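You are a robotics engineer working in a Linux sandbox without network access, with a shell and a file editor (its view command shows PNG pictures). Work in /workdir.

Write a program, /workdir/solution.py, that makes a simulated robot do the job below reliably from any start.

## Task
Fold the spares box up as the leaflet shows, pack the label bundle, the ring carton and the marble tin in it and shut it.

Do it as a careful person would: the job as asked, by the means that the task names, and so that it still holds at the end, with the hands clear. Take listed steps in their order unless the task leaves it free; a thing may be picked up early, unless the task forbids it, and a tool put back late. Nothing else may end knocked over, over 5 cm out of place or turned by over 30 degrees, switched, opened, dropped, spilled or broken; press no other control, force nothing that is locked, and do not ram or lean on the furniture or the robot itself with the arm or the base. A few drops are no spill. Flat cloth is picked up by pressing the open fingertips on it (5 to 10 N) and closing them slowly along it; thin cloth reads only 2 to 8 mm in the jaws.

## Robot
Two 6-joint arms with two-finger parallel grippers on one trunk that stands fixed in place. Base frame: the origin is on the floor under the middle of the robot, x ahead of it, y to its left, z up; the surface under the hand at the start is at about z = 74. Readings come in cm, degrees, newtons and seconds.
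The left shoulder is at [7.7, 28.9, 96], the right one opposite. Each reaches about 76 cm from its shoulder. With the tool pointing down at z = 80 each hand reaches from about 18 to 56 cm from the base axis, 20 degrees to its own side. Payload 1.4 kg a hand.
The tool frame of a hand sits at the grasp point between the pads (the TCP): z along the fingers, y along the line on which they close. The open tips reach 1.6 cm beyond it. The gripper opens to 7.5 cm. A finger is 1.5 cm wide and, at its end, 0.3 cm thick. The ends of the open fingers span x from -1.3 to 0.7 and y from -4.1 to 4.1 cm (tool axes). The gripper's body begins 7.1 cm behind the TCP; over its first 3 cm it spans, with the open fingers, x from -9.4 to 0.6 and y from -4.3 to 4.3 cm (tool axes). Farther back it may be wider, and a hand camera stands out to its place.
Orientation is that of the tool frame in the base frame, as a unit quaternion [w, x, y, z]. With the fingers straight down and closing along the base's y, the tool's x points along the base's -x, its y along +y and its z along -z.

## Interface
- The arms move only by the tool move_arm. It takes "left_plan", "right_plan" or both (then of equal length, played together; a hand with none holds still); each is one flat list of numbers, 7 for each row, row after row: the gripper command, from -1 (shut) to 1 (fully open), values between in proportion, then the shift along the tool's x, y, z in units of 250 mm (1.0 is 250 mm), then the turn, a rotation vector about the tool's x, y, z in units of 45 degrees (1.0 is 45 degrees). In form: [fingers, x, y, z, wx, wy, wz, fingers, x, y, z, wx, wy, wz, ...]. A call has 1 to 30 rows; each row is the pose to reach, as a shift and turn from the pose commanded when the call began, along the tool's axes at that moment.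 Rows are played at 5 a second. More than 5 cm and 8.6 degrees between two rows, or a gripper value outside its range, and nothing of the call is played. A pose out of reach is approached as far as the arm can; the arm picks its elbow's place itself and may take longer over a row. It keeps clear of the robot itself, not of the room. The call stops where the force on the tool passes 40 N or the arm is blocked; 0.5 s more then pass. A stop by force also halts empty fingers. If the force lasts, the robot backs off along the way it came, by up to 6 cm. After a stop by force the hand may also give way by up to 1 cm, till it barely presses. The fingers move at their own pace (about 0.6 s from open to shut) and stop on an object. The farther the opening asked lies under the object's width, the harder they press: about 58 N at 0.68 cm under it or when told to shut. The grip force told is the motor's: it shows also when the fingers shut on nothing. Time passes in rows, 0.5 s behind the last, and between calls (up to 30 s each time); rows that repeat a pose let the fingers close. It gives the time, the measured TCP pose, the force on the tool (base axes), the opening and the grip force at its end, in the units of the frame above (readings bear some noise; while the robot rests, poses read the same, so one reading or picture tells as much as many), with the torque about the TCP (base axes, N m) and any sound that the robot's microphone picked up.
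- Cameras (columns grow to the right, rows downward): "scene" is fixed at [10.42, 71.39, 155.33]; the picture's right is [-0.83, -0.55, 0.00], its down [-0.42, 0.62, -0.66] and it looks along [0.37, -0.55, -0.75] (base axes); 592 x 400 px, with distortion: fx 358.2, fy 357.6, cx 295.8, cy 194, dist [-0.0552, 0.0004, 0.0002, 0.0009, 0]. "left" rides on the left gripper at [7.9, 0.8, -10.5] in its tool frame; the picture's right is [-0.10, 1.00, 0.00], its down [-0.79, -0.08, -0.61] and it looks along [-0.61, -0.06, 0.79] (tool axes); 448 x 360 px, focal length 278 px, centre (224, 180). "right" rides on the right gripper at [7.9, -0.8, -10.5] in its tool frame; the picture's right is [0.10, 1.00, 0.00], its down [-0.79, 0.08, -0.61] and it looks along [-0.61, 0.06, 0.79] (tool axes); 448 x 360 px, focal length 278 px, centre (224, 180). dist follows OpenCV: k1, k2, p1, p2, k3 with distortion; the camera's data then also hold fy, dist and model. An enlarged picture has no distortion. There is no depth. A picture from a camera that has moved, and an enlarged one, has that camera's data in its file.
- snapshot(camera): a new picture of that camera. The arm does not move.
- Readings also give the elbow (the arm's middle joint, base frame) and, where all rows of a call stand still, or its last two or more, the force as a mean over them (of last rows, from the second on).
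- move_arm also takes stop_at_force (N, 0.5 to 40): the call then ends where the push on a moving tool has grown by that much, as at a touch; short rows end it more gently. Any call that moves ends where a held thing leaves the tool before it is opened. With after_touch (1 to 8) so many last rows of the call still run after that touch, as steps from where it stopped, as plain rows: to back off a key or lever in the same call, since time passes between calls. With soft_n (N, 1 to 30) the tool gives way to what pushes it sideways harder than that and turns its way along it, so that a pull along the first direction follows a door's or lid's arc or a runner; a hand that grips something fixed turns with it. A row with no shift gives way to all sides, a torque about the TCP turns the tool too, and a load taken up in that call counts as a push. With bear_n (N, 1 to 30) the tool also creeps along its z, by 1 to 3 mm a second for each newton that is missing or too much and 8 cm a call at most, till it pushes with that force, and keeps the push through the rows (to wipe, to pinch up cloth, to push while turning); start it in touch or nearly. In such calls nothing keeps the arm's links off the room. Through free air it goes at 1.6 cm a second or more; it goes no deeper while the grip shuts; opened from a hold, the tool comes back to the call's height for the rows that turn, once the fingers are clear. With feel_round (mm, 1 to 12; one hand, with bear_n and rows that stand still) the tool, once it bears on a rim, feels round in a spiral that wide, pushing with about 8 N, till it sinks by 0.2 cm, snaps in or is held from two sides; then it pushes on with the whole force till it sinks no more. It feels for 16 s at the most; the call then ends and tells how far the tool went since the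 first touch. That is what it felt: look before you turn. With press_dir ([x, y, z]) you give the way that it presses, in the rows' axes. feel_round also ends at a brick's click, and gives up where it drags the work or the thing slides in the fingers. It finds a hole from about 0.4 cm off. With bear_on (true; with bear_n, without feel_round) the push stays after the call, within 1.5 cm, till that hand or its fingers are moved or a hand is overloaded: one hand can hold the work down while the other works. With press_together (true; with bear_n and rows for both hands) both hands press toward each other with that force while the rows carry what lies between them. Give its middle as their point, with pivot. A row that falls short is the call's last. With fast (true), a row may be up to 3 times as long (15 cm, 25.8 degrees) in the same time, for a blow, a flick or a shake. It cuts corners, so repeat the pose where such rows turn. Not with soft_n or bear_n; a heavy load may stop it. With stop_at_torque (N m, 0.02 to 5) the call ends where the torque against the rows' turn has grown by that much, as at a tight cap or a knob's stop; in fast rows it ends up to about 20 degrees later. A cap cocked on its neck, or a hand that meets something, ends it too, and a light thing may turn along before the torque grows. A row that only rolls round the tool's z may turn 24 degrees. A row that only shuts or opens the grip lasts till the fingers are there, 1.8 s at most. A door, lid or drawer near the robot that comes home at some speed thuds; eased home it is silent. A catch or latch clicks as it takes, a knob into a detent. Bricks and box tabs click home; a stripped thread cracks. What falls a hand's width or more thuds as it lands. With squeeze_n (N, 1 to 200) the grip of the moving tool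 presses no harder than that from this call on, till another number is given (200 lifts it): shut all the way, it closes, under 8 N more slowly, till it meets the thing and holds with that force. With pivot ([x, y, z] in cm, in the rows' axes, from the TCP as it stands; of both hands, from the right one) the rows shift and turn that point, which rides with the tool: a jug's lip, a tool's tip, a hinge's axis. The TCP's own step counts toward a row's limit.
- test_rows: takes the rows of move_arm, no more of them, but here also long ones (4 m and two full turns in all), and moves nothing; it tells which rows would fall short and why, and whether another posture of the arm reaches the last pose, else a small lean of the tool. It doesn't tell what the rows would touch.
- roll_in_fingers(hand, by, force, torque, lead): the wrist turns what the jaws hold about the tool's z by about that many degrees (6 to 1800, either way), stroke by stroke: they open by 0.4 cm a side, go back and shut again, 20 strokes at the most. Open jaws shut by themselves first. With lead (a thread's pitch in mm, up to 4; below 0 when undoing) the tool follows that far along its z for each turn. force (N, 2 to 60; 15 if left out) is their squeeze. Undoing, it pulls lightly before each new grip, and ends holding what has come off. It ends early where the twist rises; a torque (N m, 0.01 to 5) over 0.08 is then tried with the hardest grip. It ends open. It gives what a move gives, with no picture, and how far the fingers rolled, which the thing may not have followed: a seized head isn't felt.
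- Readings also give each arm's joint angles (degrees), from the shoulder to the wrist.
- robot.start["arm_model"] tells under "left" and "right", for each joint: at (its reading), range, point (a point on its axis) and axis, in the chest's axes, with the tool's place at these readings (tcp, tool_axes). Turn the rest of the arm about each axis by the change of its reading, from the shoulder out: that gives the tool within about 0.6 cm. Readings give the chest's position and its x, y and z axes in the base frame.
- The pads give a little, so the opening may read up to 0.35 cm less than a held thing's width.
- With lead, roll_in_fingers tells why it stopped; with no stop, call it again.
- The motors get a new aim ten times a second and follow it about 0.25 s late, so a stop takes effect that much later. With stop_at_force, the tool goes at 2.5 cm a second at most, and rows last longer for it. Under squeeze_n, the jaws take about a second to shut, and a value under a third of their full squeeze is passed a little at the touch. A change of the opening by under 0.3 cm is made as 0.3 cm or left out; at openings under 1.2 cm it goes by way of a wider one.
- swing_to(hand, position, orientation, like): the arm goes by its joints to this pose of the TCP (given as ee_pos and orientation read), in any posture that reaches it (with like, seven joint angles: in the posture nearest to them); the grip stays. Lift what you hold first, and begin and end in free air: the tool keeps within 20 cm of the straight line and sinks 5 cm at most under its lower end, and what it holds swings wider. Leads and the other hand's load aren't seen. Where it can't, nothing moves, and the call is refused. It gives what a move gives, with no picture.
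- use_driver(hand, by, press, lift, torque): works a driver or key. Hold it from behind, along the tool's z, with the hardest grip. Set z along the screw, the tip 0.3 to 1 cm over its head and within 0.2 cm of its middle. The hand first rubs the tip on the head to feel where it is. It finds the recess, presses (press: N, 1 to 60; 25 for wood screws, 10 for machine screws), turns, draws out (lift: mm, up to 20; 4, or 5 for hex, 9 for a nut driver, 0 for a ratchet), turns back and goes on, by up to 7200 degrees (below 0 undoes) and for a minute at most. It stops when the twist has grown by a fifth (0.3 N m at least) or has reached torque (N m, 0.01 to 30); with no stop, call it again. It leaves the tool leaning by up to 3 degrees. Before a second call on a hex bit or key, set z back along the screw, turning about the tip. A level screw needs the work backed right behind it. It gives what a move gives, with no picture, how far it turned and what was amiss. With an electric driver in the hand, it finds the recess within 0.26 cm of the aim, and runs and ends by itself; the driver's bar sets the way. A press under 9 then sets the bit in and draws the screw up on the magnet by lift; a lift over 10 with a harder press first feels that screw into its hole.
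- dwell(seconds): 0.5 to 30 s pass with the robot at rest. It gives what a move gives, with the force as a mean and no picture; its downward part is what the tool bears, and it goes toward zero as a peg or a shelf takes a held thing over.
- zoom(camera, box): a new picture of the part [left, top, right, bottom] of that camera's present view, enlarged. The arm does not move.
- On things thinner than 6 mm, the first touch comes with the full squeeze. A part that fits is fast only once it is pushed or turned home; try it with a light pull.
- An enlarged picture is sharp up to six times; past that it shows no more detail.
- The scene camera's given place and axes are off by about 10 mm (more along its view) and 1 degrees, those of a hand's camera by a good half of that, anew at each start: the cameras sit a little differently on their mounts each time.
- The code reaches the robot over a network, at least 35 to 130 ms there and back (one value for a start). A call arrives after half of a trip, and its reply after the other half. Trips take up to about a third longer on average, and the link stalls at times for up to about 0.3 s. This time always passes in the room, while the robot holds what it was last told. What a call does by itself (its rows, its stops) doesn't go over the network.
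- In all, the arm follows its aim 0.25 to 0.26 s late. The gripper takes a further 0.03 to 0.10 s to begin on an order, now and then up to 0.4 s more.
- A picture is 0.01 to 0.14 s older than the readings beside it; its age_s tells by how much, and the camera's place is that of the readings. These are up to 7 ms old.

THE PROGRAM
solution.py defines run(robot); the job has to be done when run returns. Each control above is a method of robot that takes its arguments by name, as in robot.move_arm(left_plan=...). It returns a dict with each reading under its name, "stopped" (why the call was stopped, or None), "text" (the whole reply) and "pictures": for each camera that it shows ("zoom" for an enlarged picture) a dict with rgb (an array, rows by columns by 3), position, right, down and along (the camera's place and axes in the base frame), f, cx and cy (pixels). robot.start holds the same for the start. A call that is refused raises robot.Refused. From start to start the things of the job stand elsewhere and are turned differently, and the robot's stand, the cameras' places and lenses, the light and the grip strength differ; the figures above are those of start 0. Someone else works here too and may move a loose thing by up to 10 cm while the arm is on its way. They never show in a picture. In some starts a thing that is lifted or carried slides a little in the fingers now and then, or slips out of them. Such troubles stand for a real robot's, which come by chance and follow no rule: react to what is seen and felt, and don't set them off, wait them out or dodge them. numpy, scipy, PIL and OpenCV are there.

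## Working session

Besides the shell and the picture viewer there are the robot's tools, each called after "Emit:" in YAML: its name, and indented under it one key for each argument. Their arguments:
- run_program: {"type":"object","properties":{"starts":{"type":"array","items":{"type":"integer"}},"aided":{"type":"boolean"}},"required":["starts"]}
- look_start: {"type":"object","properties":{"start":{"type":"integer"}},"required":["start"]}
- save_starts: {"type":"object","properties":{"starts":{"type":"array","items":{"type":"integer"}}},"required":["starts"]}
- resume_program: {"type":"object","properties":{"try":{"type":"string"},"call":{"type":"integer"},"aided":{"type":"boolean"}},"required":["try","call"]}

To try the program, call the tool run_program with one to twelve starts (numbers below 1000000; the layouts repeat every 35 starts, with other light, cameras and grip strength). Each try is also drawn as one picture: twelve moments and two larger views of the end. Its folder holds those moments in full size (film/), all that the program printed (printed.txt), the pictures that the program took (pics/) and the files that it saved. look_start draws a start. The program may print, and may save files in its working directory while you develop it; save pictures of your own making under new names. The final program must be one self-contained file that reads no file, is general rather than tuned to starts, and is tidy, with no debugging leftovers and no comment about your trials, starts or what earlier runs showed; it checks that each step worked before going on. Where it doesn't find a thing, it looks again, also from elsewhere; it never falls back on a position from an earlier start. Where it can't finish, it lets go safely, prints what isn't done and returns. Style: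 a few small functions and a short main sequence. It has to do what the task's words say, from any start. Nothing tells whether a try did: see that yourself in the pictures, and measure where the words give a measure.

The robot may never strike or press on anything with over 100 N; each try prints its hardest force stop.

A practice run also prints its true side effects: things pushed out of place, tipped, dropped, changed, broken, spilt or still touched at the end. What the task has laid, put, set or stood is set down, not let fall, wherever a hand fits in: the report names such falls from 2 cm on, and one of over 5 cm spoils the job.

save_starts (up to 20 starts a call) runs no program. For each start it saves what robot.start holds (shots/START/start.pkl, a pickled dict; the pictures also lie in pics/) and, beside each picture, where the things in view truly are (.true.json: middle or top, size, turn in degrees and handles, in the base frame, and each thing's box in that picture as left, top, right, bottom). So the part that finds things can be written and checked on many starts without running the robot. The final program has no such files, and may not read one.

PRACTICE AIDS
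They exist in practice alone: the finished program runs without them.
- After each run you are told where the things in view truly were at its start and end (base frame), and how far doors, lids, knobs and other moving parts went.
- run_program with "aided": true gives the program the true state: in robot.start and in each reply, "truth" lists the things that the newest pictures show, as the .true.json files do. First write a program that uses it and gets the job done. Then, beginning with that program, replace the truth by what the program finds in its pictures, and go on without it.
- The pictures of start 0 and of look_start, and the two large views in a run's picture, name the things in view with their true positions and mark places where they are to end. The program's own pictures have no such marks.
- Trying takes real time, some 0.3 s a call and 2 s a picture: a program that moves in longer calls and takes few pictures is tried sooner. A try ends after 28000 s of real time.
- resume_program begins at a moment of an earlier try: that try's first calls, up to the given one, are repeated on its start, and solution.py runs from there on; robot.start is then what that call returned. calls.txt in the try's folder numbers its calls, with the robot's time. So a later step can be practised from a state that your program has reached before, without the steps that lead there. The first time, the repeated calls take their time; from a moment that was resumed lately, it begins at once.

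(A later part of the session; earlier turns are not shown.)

```bash
cd /workdir; cat parts/5_fold.py
```

```text
# ---------------------------------------------------------------- folding

EASING = np.linspace(0, 1, 25) ** 1.3


def slope(angle):
    """The direction (inward, up) of a panel that is folded by this angle."""
    return np.array([-np.cos(np.radians(angle)), np.sin(np.radians(angle))])


def bent_by(bench, *names):
    return sum(bench.angles.get(name, 0) for name in names)


def hinge_frame(bench, name, along):
    """A frame on the table under a flat panel's hinge: x away from the panel, y along the hinge."""
    panel = PANELS[name]
    axis = np.array([*panel.axis, 0.0])
    return bench.box @ Frame(np.column_stack([np.cross(axis, UP), axis, UP]), (*panel.hinge, 0) + along * axis)


def aside(bench, arm, goal):
    """A waypoint like goal, but on the arm's own side of the box, out of the other hand's way."""
    x, y, z = goal.tool.t
    y = max(y, bench.box.t[1] + 14) if arm.side == "left" else min(y, bench.box.t[1] - 17)
    place = np.array([np.clip(x, 30, 44), y, max(z, TABLE + 11)])
    swing = bearing(place - SHOULDER[arm.side]) - bearing(goal.tool.t - SHOULDER[arm.side])
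    return Way(Frame(turn(swing * UP) @ goal.tool.R, place), goal.width, np.zeros(3), 3)


def come_in(bench, arm, *route, **options):
    bench.move(arm, aside(bench, arm, route[0]), *route, **options)


def let_go(bench, *arms, height=7.5):
    """Ease the hands' push, take them straight up to a height over the table, and then aside."""
    routes = {}
    for arm in arms:
        if arm.goal.width < min(arm.width - 0.1, 1):
            bench.release(arm)
        here, goal = arm.tool, arm.goal
        above = Way(Frame(t=max(0, TABLE + height - arm.tip()[2]) * UP) @ here, goal.width, np.zeros(3), 1.5)
        routes[arm] = [*[Way(here, goal.width, goal.push * share, 1) for share in (0.6, 0.3, 0)], above, aside(bench, arm, above)]
    bench.move_both(routes, in_step=True)


def hold_down(bench, arm, spot, roll, force, width=5.0, lean=0, toward=None, brace=(0, 0)):
    """Press the card to the table at a spot (box frame) with the fingertips, and stay so."""
    point, roll = bench.box((*spot, CARD)[:3]), bench.box.yaw + roll
    R = reaching(arm, point, roll, roll + 180 if toward is None else bench.box.yaw + toward, lean)
    come_in(bench, arm, way(point + 9 * UP, R, width), way(point + 2 * UP, R, width), way(point, R, width, push=-3 * UP, step=0.7),
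            *[way(point, R, width, push=bench.box.R @ (*brace, -force) * share) for share in (0.5, 0.75, 1, 1)])


class Lever:
    """The rear finger of an open hand at work on a panel, placed by its distance from the hinge and its height."""

    def __init__(self, bench, arm, name, along, length, roll, effort, grip, skew=0):
        self.bench, self.arm, self.hinge, self.flat = bench, arm, hinge_frame(bench, name, along), bench.angles.get(name, 0) < 9
        self.length, self.roll, self.effort, self.grip, self.skew, self.finger = length, roll, effort, grip, skew, -np.sign(roll)

    def at(self, u, z, forward=0, up=0, step=1.0, width=OPEN, lean=0):
        R = self.hinge.R @ pointing(self.roll, 8 + lean)
        return way(self.hinge(u, 0, z), R, width, self.finger, self.hinge.R @ (forward, self.skew * forward, up), step)

    def tip(self):
        return self.hinge.inv(self.arm.tip(self.finger))[::2]

    def move(self, *route):
        self.bench.move(self.arm, *route)

    def meet_edge(self):
        """Set the fingertip on the table and bring its pad hard against the panel's edge."""
        at, length = self.at, self.length
        self.move(at(-1.1 - length, 1.3), *[at(-1.1 - length, 0, 0, -3, 0.5)] * 2)
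        u, z = self.tip()
        floor, press = (z, -2) if z > -0.6 else (-0.9, 0)
        for forward in (6, 8, 9):
            self.move(*[at(u + 0.5, floor, forward * share, press) for share in (0.5, 1, 1)])
            u = self.tip()[0]
            if u > -0.7 - length:
                break
        self.move(*[at(u, floor - 0.3, self.grip * share, 1.5 * press) for share in (0.6, 0.9, 0.9)])

    def pry(self, *stages):
        """Lift the flat panel by the friction of the pad on its edge, through stages of angles; gives the height to which it held."""
        at, length, grip, lift, angle = self.at, self.length, self.grip, 0.6 * self.effort, 0
        self.meet_edge()
        u, z = self.tip()
        shift = u + length

        def on_edge(angle):
            c, s, up = np.cos(np.radians(angle)), np.sin(np.radians(angle)), np.interp(angle, (0, 2, 12), (-1.5, 1, lift))
            return at(shift - length * c, z + length * s, grip * c + up * s, up * c - 0.7 * grip * s)

        for stage in stages:
            self.move(*map(on_edge, stage))
            u, rise = self.tip() - (0, z)
            if np.hypot(min(u - shift, 0), rise) < length - 1.1 or u - shift > 1.5 - length * np.cos(np.radians(stage[-1])):
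                self.move(at(u - 1, 4.5))
                self.withdraw()
                break
            angle = np.degrees(np.arcsin(np.clip(rise / length, 0, 0.9)))
            shift, lift = u + length * np.cos(np.radians(angle)), lift + np.clip(0.15 * (stage[-1] - angle), -1, 1)
        self.hinge = self.hinge @ Frame(t=(np.clip(shift - 0.3, -1.5, 1.5), 0, 0))
        return length * np.sin(np.radians(angle))

    def withdraw(self):
        self.move(self.at(-1.2 - self.length, 0.6 * self.tip()[1]))

    def lift_edge(self, stages, tries=3):
        come_in(self.bench, self.arm, self.at(2 - self.length, 8, step=2.5, width=3), self.at(1 - self.length, 3.5, step=2, width=5))
        if not any(self.pry(*stages) > 2.1 for attempt in range(tries)):
            raise Stuck("the finger slips off the card's edge")

    def arch(self):
        """Lift the edge of a panel of several strips into an arch, and push it on till the crease at the arch's crown gives."""
        self.lift_edge([17 * EASING[::2]], 1)
        u, z = self.tip()
        for rise in (0.2, 0.6, 1.0, 1.4):
            self.move(*[self.at(u + rise, z + rise, self.grip + 0.5, -2)] * 5)
            if self.tip()[0] > u + rise + 1.8:
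                break
        self.move(self.at(*self.tip() - (1, 0.5)), self.at(-2 - self.length, 3))

    def behind(self, angle, force, step=0.8):
        """The waypoint at which the finger, from behind the panel, holds it at this angle."""
        c, s, late = np.cos(np.radians(angle)), np.sin(np.radians(angle)), np.clip((angle - 45) / 40, 0, 1)
        edge = np.array([-self.length * c, max(self.length * s - 1.3, 0.1)])
        face = (self.length - 1.1) * np.array([-c, s]) + (-0.15 * s, CARD / 2 - 0.15 * c)
        along = np.interp(angle, (25, 60, 85, 120, 160), (5, 0, 0, -0.4 * force, 0))
        return self.at(*(edge + late * (face - edge)), force * s + along * c, force * c - along * s / 2, step,
                       np.interp(angle, (45, 85, 140, 170), (OPEN, 3, 3, 2)), np.interp(angle, (85, 160), (0, 14)))

    def angle(self):
        u, z = self.tip()
        return np.degrees(np.arctan2(z - CARD / 2, -u))

    def loosen(self):
        """Pry the panel up, if it is still flat, till its edge stays off the table."""
        if self.flat:
            self.lift_edge(np.split(42 * EASING, (13, 19)))
            self.withdraw()
        else:
            come_in(self.bench, self.arm, self.at(-0.9 - self.length, 9, step=2.5), self.at(-0.9 - self.length, 2, step=1.5))
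        return self

    def fold(self, end, shift=0):
        """Fold the loosened panel to the angle end, from a place shifted along it; hold it there, and let it spring back."""
        self.hinge = self.hinge @ Frame(t=(0, shift, 0))
        force, done = self.effort, min(88, end - 15)
        angles = [angle for angle in (6, 9, 12, 15, 19, 24, 30, 37, 45, 52, 60, 67, 74, 81) if angle < done]
        self.move(self.at(-0.9 - self.length, 0.1), *[self.behind(angle, force * min(1, angle / 60)) for angle in (*angles, done, done)])
        for attempt in range(8):
            lag = done - self.angle()
            force, goal = min(force + np.clip(0.2 * lag, -2, 2), 11), min(end, done + np.clip(32 - 1.5 * lag, 0, 30))
            self.move(*[self.behind(angle, force) for angle in (*np.linspace(done, goal, 4)[1:], goal)])
            if done == end:
                break
            done = goal
        self.bench.wait(1)
        self.move(*[self.behind(end * (0.55 + 0.45 * share), 0.5 * force * share, 1.2) for share in np.linspace(1, 0, 6)])


def fold_side(bench, name, end):
    if name[1] < 0:
        hold_down(bench, bench.left, (7, 2), 260, 18, 0, 32, 255, (-6, -1))
        Lever(bench, bench.right, name, -2.2, 5.3, -90, 5.3, 10.5, 0.2).loosen().fold(end, -2.5)
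    else:
        hold_down(bench, bench.right, (-4.5, 1), 275, 18, 0, 30, 50, (3, 0))
        Lever(bench, bench.left, name, -3, 5.3, 90, 5.3, 10.5).loosen().fold(end)
    let_go(bench, bench.left, bench.right)


def ear_ways(s, e, angle):
    """The directions (box frame) along an ear at this angle, and in which it swings on."""
    c, n = np.cos(np.radians(angle)), np.sin(np.radians(angle))
    return np.array([-s * n, e * c, 0]), np.array([-s * c, -e * n, 0])


def fold_back_ear(bench, name, end):
    """Sweep a back ear round with the outer fingertip, pushing low so that its side stays upright."""
    s = name[1]

    def at(angle, rise=0.0, gap=0.0, step=0.8):
        along, ahead = ear_ways(s, 1, angle)
        lean, z, width = (np.interp(angle, (0, 50, 120), values) for values in ((3, 6, 20), (1.3, 1.4, 1.8), (5.5, 3.5, 3)))
        R = pointing(268, lean, bearing(ahead))
        point = (s * 10.15, 7.57, z + rise) + 4.3 * along - (CARD / 2 + gap) * ahead - R @ (0.6, -0.25 * s * (angle > 90), 0)
        return way(bench.box(point), bench.box.R @ R, width, -s, 1.5 * bench.box.R @ ahead * (gap == 0), step)

    hold_down(bench, bench.right, (2, -16), 180, 10)
    swing_ear(bench, bench.left, at, bench.angles.get(name, 0), end)


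FINGER = np.array([(x, y, -h) for h, back, thick in ((0, -0.7, 0.25), (1.5, -2.3, 0.5)) for x in (0.6, back) for y in (0, thick)])


def fold_front_ear(bench, name, end):
    """Sweep a front ear round with the inner finger and pinch it toward its side, which the back ear props up."""
    s = name[1]
    R = reaching(bench.right, bench.box(s * 9, -4, 4), bench.box.yaw + 270, bench.box.yaw + (65 if s > 0 else 90), 10, 15)
    offsets = FINGER * (1, s, 1) @ R.T @ bench.box.R

    def at(angle, rise=0.0, gap=0.0, step=0.8):
        along, ahead = ear_ways(s, -1, angle)
        reach = np.interp(angle, (0, 90, 140), (5.0, 4.2, 4.2))
        point = (s * 10.15, -7.57, 3.5 + 0.7 * rise) + reach * along - (np.max(offsets @ ahead) + CARD / 2 + gap) * ahead
        width = np.clip(10.15 - s * point[0] + np.interp(angle, (80, 125), (2.2, CARD / 2)), 2.0, OPEN)
        return way(bench.box(point), R, width, s, 2 * bench.box.R @ ahead * (gap == 0 and angle < 110), step)

    hold_down(bench, bench.left, (-2, 15), 190, 10)
    swing_ear(bench, bench.right, at, bench.angles.get(name, 0), end)


def swing_ear(bench, arm, at, start, end):
    """Take an ear well past square, as it springs back, along the waypoints that at gives for its angles."""
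    start = min(start, 0)
    come_in(bench, arm, at(start, 6.5, 2, 2.5), at(start, gap=2, step=1.5), *map(at, np.linspace(start, 45, 5)))
    bench.move(arm, *map(at, (60, 75, 90, 90)))
    bench.move(arm, *map(at, np.linspace(102, end, 5)), at(end), at(end))
    bench.wait(1)
    bench.move(arm, *[at(angle, gap=0.1, step=1.2) for angle in np.linspace(end, 70, 5)], at(70, 6.5, 0.3, 1.5))
    let_go(bench, bench.left, bench.right, height=9)


class Front:
    """The right hand at work on the front wall and its rolled rim; places are (inward, up) from the wall's hinge."""

    def __init__(self, bench, arm):
        self.bench, self.arm, self.hinge = bench, arm, hinge_frame(bench, "front", 2)

    def at(self, place, lean, width, finger=0, push=(0, 0), step=0.8):
        R = self.hinge.R @ turn((0, -lean, 0)) @ pointing(90, 12, -90)
        return way(self.hinge(place[0], 0, place[1]), R, width, finger, self.hinge.R @ (push[0], 0, push[1]), step)

    def move(self, *route, **options):
        self.bench.move(self.arm, *route, **options)

    @staticmethod
    def on_inner(front, top, inner, length):
        return (0, CARD / 2) + 5.33 * slope(front) + 0.69 * slope(front + top) + length * slope(front + top + inner)

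    def crease_rim(self):
        """Raise the wall with the shut fingers till the ears stop it, lay its rim over, and let both spring back."""
        def raising(front, force=4.0, radius=5.5, step=0.6):
            return self.at(radius * slope(front), 50, 0, 0, force * (slope(front + 90) - np.interp(front, (25, 55), (1, 0)) * slope(front)), step)

        def laying(top, force=6.0, step=0.8):
            return self.at(self.on_inner(91, top, 0, 3.3), 50, 0, 0, force * slope(top + 170), step)

        start = np.clip(bent_by(self.bench, "top", "inner") + 10, 25, 50)
        come_in(self.bench, self.arm, self.at((-14, 8), 50, 0, step=2.5), self.at((-13, 0.6), 50, 0, step=1.5), self.at((-10, 0.6), 50, 0))
        self.move(*[self.at((u, 0.6), 50, 0, push=(force, 0)) for u, force in ((-7.5, 2), (-5.8, 5), (-5.8, 5))])
        self.move(*map(raising, (12, 20, 30, 40, 50)))
        self.move(*map(raising, (60, 70, 80, 88)), laying(start, 3.5))
        self.move(*map(laying, (*np.linspace(start, 110, 6), 110, 110)))
        self.bench.wait(1)
        self.move(*[laying(top, 0, 1.2) for top in (85, 60, 30, 0)], *[raising(front, 0, 8.2, 1.2) for front in (70, 50)], raising(35, 0, 11, 2))

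    def wall_angle(self):
        u, z = self.hinge.inv(self.arm.tip(-1))[::2]
        return np.degrees(np.arctan2(z - CARD / 2, -u - 0.15))

    def stand_wall(self):
        """Push the wall upright with the outer finger, while the inner one passes over the inner wall."""
        def standing(front, lean, width, force):
            return self.at((0, CARD / 2) + 4.3 * slope(front) - 0.15 * slope(front + 90), lean, width, -1, force * slope(front + 90))

        force = 6.0
        come_in(self.bench, self.arm, self.at((-8, 9), 30, OPEN, -1, step=2), self.at((-6.5, 3), 35, OPEN, -1, step=1.5), standing(20, 35, OPEN, 0))
        self.move(*[standing(front, lean, OPEN, force * front / 88) for front, lean in ((35, 35), (50, 38), (65, 44), (78, 50), (88, 50), (88, 50))])
        for attempt in range(3):
            if self.wall_angle() < 86:
                force += min(0.3 * (90 - self.wall_angle()), 2.5)
                self.move(*[standing(88, 50, OPEN, force)] * 3)
        self.move(*[standing(88, 50, width, force) for width in (6.8, 6.1, 6.1)], squeeze_n=200)
        return force

    def roll(self):
        """Take the inner wall down over the ears with the inner finger, while the outer one keeps the wall upright."""
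        def rolling(total):
            inner, strain = max(total - 180, 8), np.clip((total - rest) / 33, 0, 1)
            tip = self.on_inner(88, total - 88 - inner, inner, 3.8) - 0.15 * slope(total + 90)
            span = tip - (-0.4, np.interp(total, (180, 215, 245, 270), (3.8, 2.5, 1.8, 1.5)))
            push = strain * np.interp(total, (180, 190, 215, 260), (5.5, 8, 8, 3)) * slope(np.interp(total, (230, 270), (270, 300)))
            return self.at(tip, bearing(span), np.linalg.norm(span), 1, push + (0.85 * (1 - strain) * need, 0))

        need, rest = self.stand_wall(), 88 + bent_by(self.bench, "top", "inner")
        for stage in ((150, 160, 170), (180, 184), (174, 165), (180, 190, 197), (205, 215), (225, 235), (247, 260)):
            self.bench.work({self.arm: list(map(rolling, (*stage, stage[-1])))})
            if self.arm.width > self.arm.goal.width + 0.8 or self.arm.tip()[2] > self.arm.goal.tool(0, 0, TIP)[2] + 1.8:
                raise Stuck("the inner wall has caught on something")

    def seat_tabs(self):
        """Squeeze the two walls together at their feet, which brings the tabs over their slots, and rock them in."""
        self.bench.work({self.arm: [self.at((1.1, 0.2), 0, 2.9, push=(0, -3))] * 3})
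        for lean, squeeze in ((0, 200), (-4, 30), (-4, 14)):
            self.move(*[self.at((0.35, 0.6), lean, 0)] * 6, squeeze_n=squeeze)
        self.move(*[self.at((0.35, 0.8), 0, 2)] * 3, *[self.at((0, 0.8), 0, OPEN)] * 4, squeeze_n=200)
        self.bench.work({self.arm: [self.at((0, 11), 0, OPEN)]})


def hold_floor(bench):
    hold_down(bench, bench.left, (-2.5, 1.5), 230, 16, 0, 25, 285, (0, -3))


def front_edge(bench):
    """How high the inner wall's edge stands over the table."""
    return Front.on_inner(*[bent_by(bench, name) for name in ("front", "top", "inner")], 5.2)[1]


def loosen_front(bench):
    hold_floor(bench)
    Lever(bench, bench.right, "front", 2, 11.2, 90, 3.4, 13).arch()
    let_go(bench, bench.left, bench.right, height=9)


def crease_front(bench):
    hold_floor(bench)
    Front(bench, bench.right).crease_rim()
    let_go(bench, bench.left, bench.right, height=9)


def roll_front(bench):
    front = Front(bench, bench.right)
    if bent_by(bench, "front") < 78:
        hold_floor(bench)
        front.roll()
    else:
        press_rim(bench)
        if bench.clicks >= 2:
            return
        come_in(bench, bench.right, front.at((1.1, 8), 0, 5, step=2), front.at((1.1, 1), 0, 5))
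    front.seat_tabs()
    let_go(bench, bench.left, bench.right, height=9)


def press_rim(bench):
    """Press the front wall's rim down, so that the tabs go right home."""
    rim, R = bench.box(0, -7.4, 5.7), bench.box.R @ pointing(90)
    park(bench, bench.right)
    come_in(bench, bench.left, way(rim + 3 * UP, R, 5), way(rim + 0.8 * UP, R, 5, step=0.7))
    bench.move(bench.left, *[way(rim, R, 5, push=-force * UP) for force in np.repeat((5, 10, 16, 22, 28), 3)])
    let_go(bench, bench.left, height=10)
```

```bash
cd /workdir; cat parts/3_ctl.py
```

```text
# ---------------------------------------------------------------- moving the arms

OPEN = 7.5
TIP = 1.6
MOST_GIVE = 11.8
STIFFNESS = np.array([80.0, 80.0, 80.0, 12.0, 10.0, 10.0])
FLAW_SPREAD = np.array([2, 2, 2, 3.5, 3, 3] + [0.7] * 3 + [0.6] * 3 + [1.2, 1.2, 0.5, 0.4])
Way = namedtuple("Way", "tool width push step", defaults=[np.zeros(3), 1.0])


def way(point, R, width=OPEN, finger=0, push=(0, 0, 0), step=2.5):
    """A waypoint with a fingertip (finger -1 or 1 along the tool's y; 0 for their middle) at a point.

    There the hand is to push with the given force; it gets there in rows of step cm.
    """
    return Way(Frame(R, point - R @ (0, finger * width / 2, TIP)), width, np.asarray(push, float), step)


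def pose_in(reply, side):
    w, x, y, z = reply[side + "_orientation"]
    return Frame(Rotation.from_quat([x, y, z, w]).as_matrix(), reply[side + "_ee_pos"])


def outreach(joints):
    return (UPPER_ARM * np.sin(np.radians(joints[1])) + FOREARM * np.sin(np.radians(joints[1] + joints[2] - CRANK))) / 40


def bent(joints, flaws):
    """How far the true joint angles lie from their readings."""
    return flaws[:6] + np.eye(6)[1] * (0.9 + flaws[15]) * outreach(joints)


def true_tool(side, joints, flaws):
    return Frame(t=flaws[12:15]) @ chain(side, joints + bent(joints, flaws))[0]


class Arm:
    """One arm: its readings, its commanded pose and the flaws that set the true hand apart from the readings.

    The flaws are six joint offsets, the camera's shift and turn on its mount, the arm's shift and its sag.
    """

    def __init__(self, side, start):
        self.side, self.flaws, self.slack = side, np.zeros(len(FLAW_SPREAD)), np.zeros(6)
        self.mount = pose_in(start, side).inv @ stated_camera(start["pictures"][side])
        self.read(start)
        self.restart()

    def read(self, reply):
        self.joints = joints_for(self.side, pose_in(reply, self.side))
        self.width, self.force = reply[self.side + "_gripper_width"], np.array(reply[self.side + "_force"])
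        self.holding = reply[self.side + "_grasp_force"] > 2.5 and self.width > 0.12

    def restart(self):
        """Take the present pose as the commanded one."""
        self.command = chain(self.side, self.joints)[0]
        self.goal = Way(self.tool, self.width, np.zeros(3), 1.0)

    @property
    def tool(self):
        return true_tool(self.side, self.joints, self.flaws)

    @property
    def camera(self):
        return self.tool @ nudged(self.mount, self.flaws[6:12])

    def tip(self, finger=0):
        return self.tool(0, finger * self.width / 2, TIP)

    def unwound(self, route):
        """The route with a waypoint halfway through each big turn, so that the wrist goes the way round that it can."""
        ways = []
        for start, goal in zip([self.goal, *route], route):
            if np.linalg.norm(turned(start.tool.R.T @ goal.tool.R)) > 100:
                halfway = chain(self.side, (joints_for(self.side, start.tool) + joints_for(self.side, goal.tool)) / 2)[0]
                ways.append(goal._replace(tool=Frame(halfway.R, (start.tool.t + goal.tool.t) / 2)))
            ways.append(goal)
        return ways

    def counts(self, route):
        """The number of rows for each leg of a route."""
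        legs = [(start.tool.inv @ goal.tool, goal.step) for start, goal in zip([self.goal, *route], route)]
        return [int(max(np.linalg.norm(leg.t), np.linalg.norm(turned(leg.R)) / 2.7) / step) + 1 for leg, step in legs]

    def rows(self, route, counts):
        """Commanded poses that lead along the route, with the joints' friction and give allowed for."""
        rows, reached = [(self.command, self.goal.width)], self.joints
        for goal, count in zip(route, counts):
            start, self.goal = self.goal, goal
            for share in np.arange(1, count + 1) / count:
                joints = joints_for(self.side, Frame(t=-self.flaws[12:15]) @ start.tool.toward(goal.tool, share))
                joints -= bent(joints, self.flaws)
                self.slack, reached = np.clip(self.slack + (joints - reached) / 0.2, -1, 1), joints
                tool, axes, points = chain(self.side, joints)
                torques = np.cross(axes, tool(0, 0, TIP) - points) @ (start.push + share * (goal.push - start.push)) / 100
                friction = np.array([0.25, 0.3 + 1.1 * outreach(joints), 0.75, 0.8, 0.8, 0.9])
                give = np.degrees(torques / STIFFNESS)
                give *= MOST_GIVE / max(MOST_GIVE, *abs(give), np.linalg.norm(chain(self.side, joints + give)[0].t - tool.t))
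                aim = joints + self.slack * friction + give
                aim, last = clear_of_chest(chain(self.side, np.clip(aim, LOWEST + 1, HIGHEST - 1))[0]), rows[-1][0]
                parts = int(max(np.linalg.norm(aim.t - last.t) / 4.9, np.linalg.norm(turned(last.R.T @ aim.R)) / 8.5)) + 1
                rows += [(last.toward(aim, k / parts), start.width + share * (goal.width - start.width))
                         for k in range(1, parts + 1)]
        return rows[1:]

    def plan(self, rows):
        numbers = []
        for pose, width in rows:
            step = self.command.inv @ pose
            numbers += [np.clip(2 * width / OPEN - 1, -1, 1), *step.t / 25, *turned(step.R) / 45]
        self.command = rows[-1][0]
        return [float(number) for number in numbers]


class Bench:
    """The robot, with what is known of the box: its place and its hinge angles."""

    def __init__(self, robot):
        self.robot, self.box, self.angles, self.locked, self.clicks, self.stopped = robot, None, {}, (), 0, False
        self.left, self.right = Arm("left", robot.start), Arm("right", robot.start)

    def take(self, reply):
        for arm in (self.left, self.right):
            arm.read(reply)
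        self.clicks += reply["text"].count("click")
        return reply

    def move(self, arm, *route, **options):
        return self.move_both({arm: arm.unwound(route)}, **options)

    def move_both(self, routes, in_step=False, **options):
        counts = {arm: arm.counts(route) for arm, route in routes.items()}
        rows = {arm: arm.rows(route, np.max(list(counts.values()), 0) if in_step else counts[arm])
                for arm, route in routes.items()}
        count = max(map(len, rows.values()))
        for first in range(0, count, 30):
            plans = {arm.side + "_plan": arm.plan((own + own[-1:] * count)[first:min(first + 30, count)])
                     for arm, own in rows.items()}
            reply = self.take(self.robot.move_arm(**plans, **options))
            if reply["stopped"] or "short by" in reply["text"]:
                for arm in (self.left, self.right):
                    arm.restart()
                self.stopped = True
                raise Stuck(reply["stopped"] or "a pose was out of reach")

    def work(self, routes):
        """Move the hands in step with card between their fingers; if the card gives way and so ends the call, go on."""
        goals = {arm: [routes.get(arm, [arm.goal])[-1]] * 3 for arm in (self.left, self.right)}
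        for attempt in (routes, goals, goals):
            try:
                return self.move_both(attempt, in_step=True)
            except Stuck as why:
                if "held thing" not in str(why):
                    raise
        raise Stuck("the card keeps leaving the fingers")

    def grip(self, arm, squeeze):
        """Shut the fingers with this force, and wait till they have met something or each other."""
        for attempt in range(4):
            self.move(arm, *[arm.goal._replace(width=0)] * 6, squeeze_n=squeeze)
            if arm.holding or arm.width < 0.12:
                break

    def release(self, arm, by=2.5):
        self.move(arm, *[Way(arm.tool, min(arm.width + by, OPEN))] * 4)

    def recover(self):
        """After a stop the robot's aim is known only roughly: lift the hands and give it a new one."""
        if self.stopped:
            arms, self.stopped = (self.left, self.right), False
            for arm in arms:
                if 0.12 < arm.width < OPEN - 0.3:
                    self.release(arm, 4)
            self.move_both({arm: [Way(Frame(t=max(TABLE + 12 - arm.tip()[2], 0) * UP) @ arm.tool, arm.width)] for arm in arms})
            for arm in arms:
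                arm.restart()
                x, y, z, w = Rotation.from_matrix(arm.command.R).as_quat()
                self.take(self.robot.swing_to(hand=arm.side, position=arm.command.t.tolist(), orientation=[w, x, y, z]))

    def wait(self, seconds):
        return self.take(self.robot.dwell(seconds=seconds))

    def picture(self, camera):
        return self.robot.snapshot(camera=camera)["pictures"][camera]

    def look(self, arm):
        """A picture from a hand's camera, with that camera's true frame and the part that the hand leaves clear."""
        picture = self.picture(arm.side)
        return dict(picture, camera=arm.camera, clear=past_fingers(picture, arm.tool.inv @ arm.camera, arm.width))
```

```bash
cd /workdir; cat parts/1_geo.py parts/4_cal.py parts/4z_survey.py
```

```text
"""Fold the spares box as its leaflet shows, pack the three things in it and shut it.

Lengths are in cm, angles in degrees, forces in N. The box frame has its origin under the middle
of the box's floor, x across the box and y toward the lid.
"""
from collections import namedtuple

import cv2
import numpy as np
from scipy.optimize import least_squares
from scipy.spatial.transform import Rotation

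TABLE = 74.0
UP = np.array([0.0, 0.0, 1.0])


class Stuck(Exception):
    """A step of the job could not be done."""


# ---------------------------------------------------------------- frames

def turn(vector):
    """The rotation matrix of a rotation vector."""
    return Rotation.from_rotvec(np.radians(vector)).as_matrix()


def turned(matrix):
    """The rotation vector of a rotation matrix."""
    return np.degrees(Rotation.from_matrix(matrix).as_rotvec())


def heading(angle):
    return np.array([np.cos(np.radians(angle)), np.sin(np.radians(angle)), 0.0])


def bearing(vector):
    return np.degrees(np.arctan2(vector[1], vector[0]))


def wrap(angle):
    return (angle + 180) % 360 - 180


class Frame:
    """A rigid motion; call it to map points."""

    def __init__(self, R=np.eye(3), t=(0, 0, 0)):
        self.R, self.t = np.asarray(R, float), np.asarray(t, float)

    def __call__(self, *point):
        return np.asarray(point[0] if len(point) == 1 else point, float) @ self.R.T + self.t

    def __matmul__(self, other):
        return Frame(self.R @ other.R, self(other.t))

    @property
    def inv(self):
        return Frame(self.R.T, -self.R.T @ self.t)

    @property
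    def yaw(self):
        return bearing(self.R[:, 0])

    def toward(self, other, share):
        return Frame(self.R @ turn(share * turned(self.R.T @ other.R)), self.t + share * (other.t - self.t))


def on_table(x, y, yaw):
    return Frame(turn(yaw * UP), (x, y, TABLE))


def pointing(roll, lean=0.0, toward=0.0):
    """Fingers down with the tool's x along the bearing roll, their tips then swung toward a bearing."""
    return turn(lean * heading(toward - 90)) @ turn(roll * UP) @ np.diag([1.0, -1.0, -1.0])


# ---------------------------------------------------------------- the arms' geometry

SHOULDER = {"left": np.array([6.0, 30.0, 96.0]), "right": np.array([6.0, -30.0, 96.0])}
UPPER_ARM, FOREARM, WRIST, CRANK = 26.4, 25.22, 7.39, 13.76
HAND = np.array([4.43, 0.0, 16.63])
LOWEST = np.array([-140, -88, 22, -88, -88, -118])
HIGHEST = np.array([140, 118, 175, 88, 88, 118])
HAND_CORNERS = np.array([(x, s * y, z) for s in (-1, 1) for x, y, z in (
    (0.6, 4, 1.6), (0.6, 6.2, -4), (-9.2, 6.2, -4), (-9.2, 6.2, -7), (0.6, 6.2, -7), (9.5, 2, -10.5))])
CHEST = (16.6, 88)


def joints_for(side, tool):
    """The joint angles that give a tool frame; a place out of reach gives a straight arm."""
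    wrist = tool(-HAND) - SHOULDER[side]
    swing = bearing(wrist)
    out, along = heading(swing), tool.R[:, 2]
    pitch = np.arctan2(along @ out, along[2]) % (2 * np.pi)
    r, z = wrist @ out - 2.0 - WRIST * np.sin(pitch), wrist[2] - WRIST * np.cos(pitch)
    elbow = np.arccos(np.clip((r * r + z * z - UPPER_ARM ** 2 - FOREARM ** 2) / (2 * UPPER_ARM * FOREARM), -1, 1))
    lift = np.arctan2(r, z) - np.arctan2(FOREARM * np.sin(elbow), UPPER_ARM + FOREARM * np.cos(elbow))
    normal = out * np.cos(pitch) - UP * np.sin(pitch)
    roll = np.arctan2(np.cross(normal, tool.R[:, 0]) @ along, normal @ tool.R[:, 0])
    tilt = np.arcsin(np.clip(along @ heading(swing + 90), -1, 1))
    return np.degrees([0, lift, elbow, pitch - lift - elbow, tilt, roll]) + [swing, 0, CRANK, -CRANK, 0, 0]


def chain(side, joints):
    """The tool frame at these joint angles, each joint's axis and a point on it."""
    out, across = heading(joints[0]), heading(joints[0] + 90)
    pitch, (tilt, roll) = sum(joints[1:4]), np.radians(joints[4:])

    def way(angle):
        return out * np.sin(np.radians(angle)) + UP * np.cos(np.radians(angle))

    links = [SHOULDER[side], 2.0 * out, UPPER_ARM * way(joints[1]), FOREARM * way(joints[1] + joints[2] - CRANK),
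             WRIST * way(pitch), np.zeros(3)]
    points, normal = np.cumsum(links, axis=0), way(pitch + 90)
    z = way(pitch) * np.cos(tilt) + across * np.sin(tilt)
    x = normal * np.cos(roll) + np.cross(z, normal) * np.sin(roll)
    R = np.column_stack([x, np.cross(z, x), z])
    return Frame(R, points[-1] + R @ HAND), np.array([UP, across, across, across, -normal, z]), points


def leeway(side, tool):
    """How far the joints stay from their limits at this tool frame."""
    joints = joints_for(side, tool)
    return min(np.min(joints - LOWEST), np.min(HIGHEST - joints))


def clear_of_chest(tool):
    """The tool frame, moved forward as far as the robot needs to keep the hand off its chest."""
    corners = tool(HAND_CORNERS)
    return Frame(t=(np.max(CHEST[0] - corners[corners[:, 2] < CHEST[1], 0], initial=0), 0, 0)) @ tool


# ---------------------------------------------------------------- finding the blank and gauging the arms

FINGERTIPS = np.array([[0.55, -3.97, 1.4], [0.55, 3.97, 1.4]])
PARKED = {"left": (31, 39, 91), "right": (31, -34, 91)}
GAUGE_VIEWS = {
    "left": [(50, 22, 81, 165, 30, -100), (33, 32, 81, 140, 35, 110), (31, 35, 84, 100, 25, -40), (31, 7, 84, 85, 30, -70),
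             (32, -2, 84, 125, 25, 40), (30, 15, 81, 200, 35, -140), (35, 18, 81, 245, 25, 60), (44, 35, 87, 270, 15, 110)],
    "right": [(49, -16, 88, 245, 25, 100), (42, 1, 82, 295, 25, 130), (30, -5, 80, 320, 35, 110), (29, -8, 83, 275, 25, 70),
              (36, -13, 83, 225, 25, 60), (34, 2, 82, 240, 30, 0), (40, 14, 80, 220, 30, 100), (31, 9, 85, 155, 10, 40)],
}


def park(bench, *arms):
    """Take the hands up and then back to their own sides."""
    routes = {}
    for arm in arms:
        tool, place = arm.goal.tool, np.array(PARKED[arm.side])
        routes[arm] = [way(np.r_[tool(0, 0, TIP)[:2], max(tool.t[2], 86)], tool.R, arm.goal.width),
                       way(place, pointing(bearing(place - SHOULDER[arm.side]) + 180), step=3)]
    bench.move_both(routes)


def sight(bench, arm, picture, sweep):
    """Where the picture of the flat blank puts the arm's camera in the box frame, and how firmly; None if unclear."""
    rough, frames = aim_camera(picture, bench.box.inv @ arm.camera, sweep), folded({})
    x, information, matched = fit_edges(picture, lambda x: (nudged(rough, x), frames), [2] * 3 + [4] * 3, (14, 8, 5, 3, 3))
    if len(matched) < 60:
        return None
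    doubt = np.linalg.inv(information + 1e-3 * np.eye(6)) + np.diag([0.08] * 3 + [0.15] * 3) ** 2
    return arm.joints, nudged(rough, x), np.linalg.cholesky(np.linalg.inv(doubt)).T


def solve_flaws(bench, arm, sights, pictures, box_spread):
    """Fit the arm's flaws and the box's place to these sights; gives the number of sights that agree."""
    tips = fingertip_pixels(pictures) if len(pictures) > 5 else None
    spread = np.r_[FLAW_SPREAD, box_spread * np.array([1, 1, 2])]

    def box_at(x):
        return on_table(*(bench.box.t[:2] + x[16:18]), bench.box.yaw + x[18])

    def misses(x):
        mount, parts = nudged(arm.mount, x[6:12]), []
        for joints, seen, weight in sights:
            camera = box_at(x).inv @ true_tool(arm.side, joints, x) @ mount
            parts.append(weight @ np.r_[camera.t - seen.t, turned(camera.R @ seen.R.T)])
        if tips is not None:
            parts.append(1.5 * (pixels(pictures[0], mount.inv(FINGERTIPS)) - tips).ravel())
        return np.concatenate(parts + [x / spread])

    x = np.r_[arm.flaws, 0, 0, 0]
    for loss in ("soft_l1", "cauchy"):
        x = least_squares(misses, x, loss=loss, f_scale=1.5, x_scale=spread, ftol=1e-3).x
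    agreeing = np.sum(np.abs(misses(x)[:6 * len(sights)]).reshape(-1, 6).max(1) < 8)
    arm.flaws, bench.box = x[:16], box_at(x)
    arm.goal = arm.goal._replace(tool=arm.tool)
    return agreeing


def gauge(bench, arm, box_spread):
    """Look at the flat blank from many sides to learn where the hand truly is; tells whether enough views agree."""
    sights, pictures, agreeing = [], [], 0
    for view in GAUGE_VIEWS[arm.side]:
        bench.move(arm, way(np.array(view[:3]), pointing(*view[3:])))
        pictures.append(bench.look(arm))
        seen = sight(bench, arm, pictures[-1], 10 if len(sights) < 3 else 5)
        if seen:
            sights.append(seen)
            agreeing = solve_flaws(bench, arm, sights, pictures, box_spread)
    park(bench, arm)
    return agreeing >= 5


def reaching(arm, point, roll=None, toward=None, least=0, margin=22):
    """An orientation with the least lean at which the arm reaches the point in comfort."""
    outward = bearing(point - SHOULDER[arm.side])
    for lean in range(least, 50, 3):
        R = pointing(outward + 180 if roll is None else roll, lean, outward if toward is None else toward)
        if joints_for(arm.side, Frame(t=-arm.flaws[12:15]) @ way(point, R).tool)[2] > LOWEST[2] + margin:
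            break
    return R


def view_blank(bench, arm, box_spread=2.5):
    """Look down on the flat blank; tells whether it lies about where expected."""
    point = bench.box(-3, 9, 17) if arm.side == "left" else bench.box(-3, -15, 15)
    point[0] = max(point[0], 31)
    bench.move(arm, way(point, reaching(arm, point, margin=35), step=3))
    picture = bench.look(arm)
    seen = sight(bench, arm, picture, 10)
    return seen is not None and solve_flaws(bench, arm, [seen], [picture], box_spread) == 1


def find_blank(bench):
    pictures = bench.robot.start["pictures"]
    for attempt in range(3):
        guesses = [search_blank(picture, stated_camera(picture)) for picture in pictures.values()]
        for bench.box, score in sorted(guesses, key=lambda guess: -guess[1]):
            if score > 0.3 and abs(bench.box.yaw) < 70 and view_blank(bench, bench.left):
                return
        bench.move(bench.left, way(np.array([34 + 5 * attempt, 26 - 12 * attempt, 96]), pointing(180)))
        pictures = {camera: bench.picture(camera) for camera in ("scene", "left")}
    raise Stuck("the box's blank wasn't found")


def slide(bench, spots, start, target, posture=reaching, press=7):
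    """Slide something from one frame to another under the shut fingers, which press on spots of it (its own frame)."""
    places = [start.toward(target, share) for share in np.linspace(0, 1, 6)]

    def at(arm, place, height, push=(0, 0, 0), step=1.0):
        return way(place(spots[arm]) + height * UP, posture(arm, place(spots[arm]) + 4 * UP), 0, 0, push, step)

    bench.move_both({arm: [at(arm, start, 7, step=3), at(arm, start, 2, step=2), at(arm, start, 0, -4 * UP, 0.7)] for arm in spots})
    routes = {}
    for arm, spot in spots.items():
        level, shift = arm.tip()[2] - start(spot)[2], target(spot) - start(spot)
        push = press * (0.6 * shift / max(np.linalg.norm(shift), 1.0) - UP)
        routes[arm] = [at(arm, start, level, -press * UP)] + [at(arm, place, level, push) for place in places + places[-1:] * 2]
    bench.move_both(routes, in_step=True)
    bench.move_both({arm: [Way(arm.tool, 0, -2 * UP, 1), Way(Frame(t=8 * UP) @ arm.tool, 0, np.zeros(3), 2)] for arm in spots})


def lay_out(bench, target):
    """Bring the flat blank to where both hands can work on it."""
    for attempt in range(4):
        if np.linalg.norm((bench.box.t - target.t) * (1, 0.5, 0)) < 0.8 and abs(bench.box.yaw - target.yaw) < 2.5:
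            return
        slide(bench, {arm: (np.clip(1.2 * (32 - bench.box(0, y, 0)[0]), 0, 7.5), y, 0)
                      for arm, y in ((bench.left, 18), (bench.right, -16.3))}, bench.box, target)
        bench.box = target
        park(bench, bench.right)
        if not view_blank(bench, bench.left):
            raise Stuck("the blank was lost from sight")


# ---------------------------------------------------------------- measuring the half-folded box

class View:
    """A hand's picture as maps of how clear its edges are and which way they run, blurred more and less."""

    def __init__(self, picture):
        rgb = blurred(picture["rgb"], 0.9)
        paper = (rgb[..., 2] > 0.86 * rgb[..., 1]) & (rgb[..., 1] > 1.3 * np.median(rgb[..., 1]))
        usable = picture["clear"] * (1 - 0.7 * cv2.dilate(np.float32(paper), np.ones((9, 9))))
        down, across = np.gradient(np.log(rgb + 12), axis=(0, 1))
        doubled = ((across + 1j * down) ** 2).mean(-1)
        doubled /= abs(doubled) + 0.03 ** 2
        layers = np.float32(np.dstack([doubled.real, doubled.imag]))
        self.picture, self.camera = picture, picture["camera"]
        self.maps = {blur: np.dstack([gain * (blurred(layers * usable[..., None], blur) - blurred(layers * usable[..., None], blur + 5)), usable])
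                     for blur, gain in ((FINE, 1.6), (COARSE, 4.0))}

    def expected_edges(self, box, angles, frames, blur):
        """Short pieces (from, to; box frame) of the edges that this view should show, weighted so that no line counts twice."""
        camera, bends = box.inv @ self.camera, np.array([angles.get(name, 0) for name in PANELS])
        ends = np.array([place_points(frames, EDGE_PANEL, EDGE_POINT + k * np.cross(UP, EDGE_NORMAL)) for k in (0, 0.5)])
        weights = np.where(EDGE_BEYOND < 0, 1, np.interp(bends[EDGE_PANEL], (15, 45), (0, 1)))
        at, ahead = np.complex64(pixels(self.picture, camera.inv(ends)) @ (1, 1j))
        shown = (weights > 0) & (abs(at - (224 + 135j)) < 270) & (card_depth(frames, camera.t, ends[0], -0.1) > 0.993)
        at, run, weights = at[shown], (ahead - at)[shown] + 1e-6, np.float32(weights[shown])
        apart = (at[:, None] - at) / run
        crowd = np.maximum(1 - abs(apart.real), 0) * np.maximum(1 - abs(apart.imag * run) / (2 * blur + 3.5), 0) @ weights
        return ends[0, shown], ends[1, shown], weights / np.maximum(crowd, 1)

    def support(self, edges, R, t, blur):
        """How many pixels of these edges the picture shows, for each place (R, t) of the box."""
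        R, t = self.camera.R.T @ R, self.camera.inv(t)
        at, ahead = (pixels(self.picture, part @ R.swapaxes(-1, -2) + t[:, None]) for part in edges[:2])
        run, seen = (ahead - at) @ (1, 1j) + 1e-6, sample(self.maps[blur], at)
        return (-(seen[..., :2] @ (1, 1j) * run.conj() / run).real - 0.13 * seen[..., 2]) * abs(run) @ edges[2]


FINE, COARSE = 1.2, 4
RANGES = {"side": (-6, 97), "ear": (-45, 110), "wing": (-6, 112)}
NEXT_HINGE = {"front": "top", "top": "inner", "back": "lid"}


def possible(angles):
    return all(np.clip(angle, *RANGES.get(name[0], (-6, 99))) == angle for name, angle in angles.items())


class Fit:
    """A guess at the box's place and hinge angles, to be improved against views of it."""

    def __init__(self, pictures, box, angles):
        self.views, self.box, self.angles, self.first = [View(picture) for picture in pictures], box, angles, angles

    def score(self, angles, blur, places=None):
        frames, places = folded(angles), places or (self.box.R[None], self.box.t[None])
        doubt = 0.8 * sum(min(abs(angle - self.first.get(name, 0)), 25) for name, angle in angles.items())
        return sum(view.support(view.expected_edges(self.box, angles, frames, blur), *places, blur) for view in self.views) - doubt

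    def shift(self, reach, twist, count, blur):
        grid = np.stack(np.meshgrid(*[np.linspace(-1, 1, count)] * 2, np.linspace(-1, 1, count // 2 | 1)), -1).reshape(-1, 3)
        R, t = turn(np.outer(twist * grid[:, 2], UP)) @ self.box.R, self.box.t + grid * (reach, reach, 0)
        parts = np.array_split(np.arange(len(grid)), len(grid) // 2000 + 1)
        scores = np.concatenate([self.score(self.angles, blur, (R[part], t[part])) for part in parts])
        best = np.argmax(scores - 40 * (blur == COARSE) * np.linalg.norm(grid, axis=1))
        self.box = Frame(R[best], t[best])

    def aim(self):
        """Let each camera turn a little, as its place is known only roughly."""
        swings = np.array([(i, j, 0) for i in range(-4, 5) for j in range(-4, 5)]) * 0.3
        for view in self.views:
            edges, stated = view.expected_edges(self.box, self.angles, folded(self.angles), FINE), view.picture["camera"]
            view.camera, turns = stated, stated.R @ turn(swings) @ stated.R.T
            scores = view.support(edges, turns @ self.box.R, turns @ (self.box.t - stated.t) + stated.t, FINE)
            view.camera = Frame(turns[np.argmax(scores - 20 * (swings ** 2).sum(1))].T @ stated.R, stated.t)

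    def bend(self, changes, blur, *names):
        """Try these changes of a hinge's angle; a second hinge goes the other way."""
        guesses = [{**self.angles, **{name: self.angles.get(name, 0) + sign * change for name, sign in zip(names, (1, -1))}}
                   for change in changes]
        self.angles = max(filter(possible, guesses), key=lambda guess: self.score(guess, blur)[0], default=self.angles)

    def improve(self, worked, loose, reach):
        self.shift(reach, min(2.5 * reach, 20), int(3.4 * reach) | 1, COARSE)
        self.shift(0.6, 2, 7, FINE)
        for name in worked:
            self.bend(np.arange(-120, 121, 4), COARSE, name)
        for changes, blur in ((np.arange(-15, 16, 3), COARSE), (np.arange(-4, 5), FINE)):
            for name in loose:
                self.bend(changes, blur, name)
                if name in NEXT_HINGE and name in worked:
                    self.bend(2 * changes, blur, name, NEXT_HINGE[name])
            self.shift(0.45, 1, 7, FINE)
            self.aim()
        self.merit = self.score(self.angles, FINE)[0]
        return self


def measure_box(bench, pictures, expected):
    """Update the box's place and hinge angles; the hinges in expected have been worked on and may stand anyhow."""
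    loose = [name for name in PANELS if name in expected or (abs(bench.angles.get(name, 0)) > 3 and name not in bench.locked)]
    fits = []
    for reach in (4, 12):
        for guess in (expected, {})[:1 + bool(expected)]:
            fits.append(Fit(pictures, bench.box, {**bench.angles, **guess}).improve(expected, loose, reach))
            fits[-1].merit += 15 * (guess is expected)
        best = max(fits, key=lambda fit: fit.merit)
        if best.merit > 450:
            break
    if best.merit < 250:
        raise Stuck("the box isn't made out in the pictures")
    bench.box, bench.angles = best.box, best.angles
    return best


def look_down(bench, arm, y):
    """The waypoint from which a hand's camera looks down on the box, from beyond its own end."""
    point, s = bench.box(0, y, 17), 1 if arm.side == "left" else -1
    return way(point, reaching(arm, point, bench.box.yaw + 180 - 80 * s, bearing(bench.box(6, y - 10 * s, 0) - point) if s > 0 else None, 16), 0, step=3)


def survey(bench, expected={}):
    """Look at the box with both hands' cameras, and update its place and hinge angles."""
    views = {bench.left: 33 if bench.box.t[1] < 9 else 18, bench.right: -14}
    bench.move_both({arm: arm.unwound([look_down(bench, arm, y)]) for arm, y in views.items()})
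    measure_box(bench, [bench.look(arm) for arm in views], expected)
```

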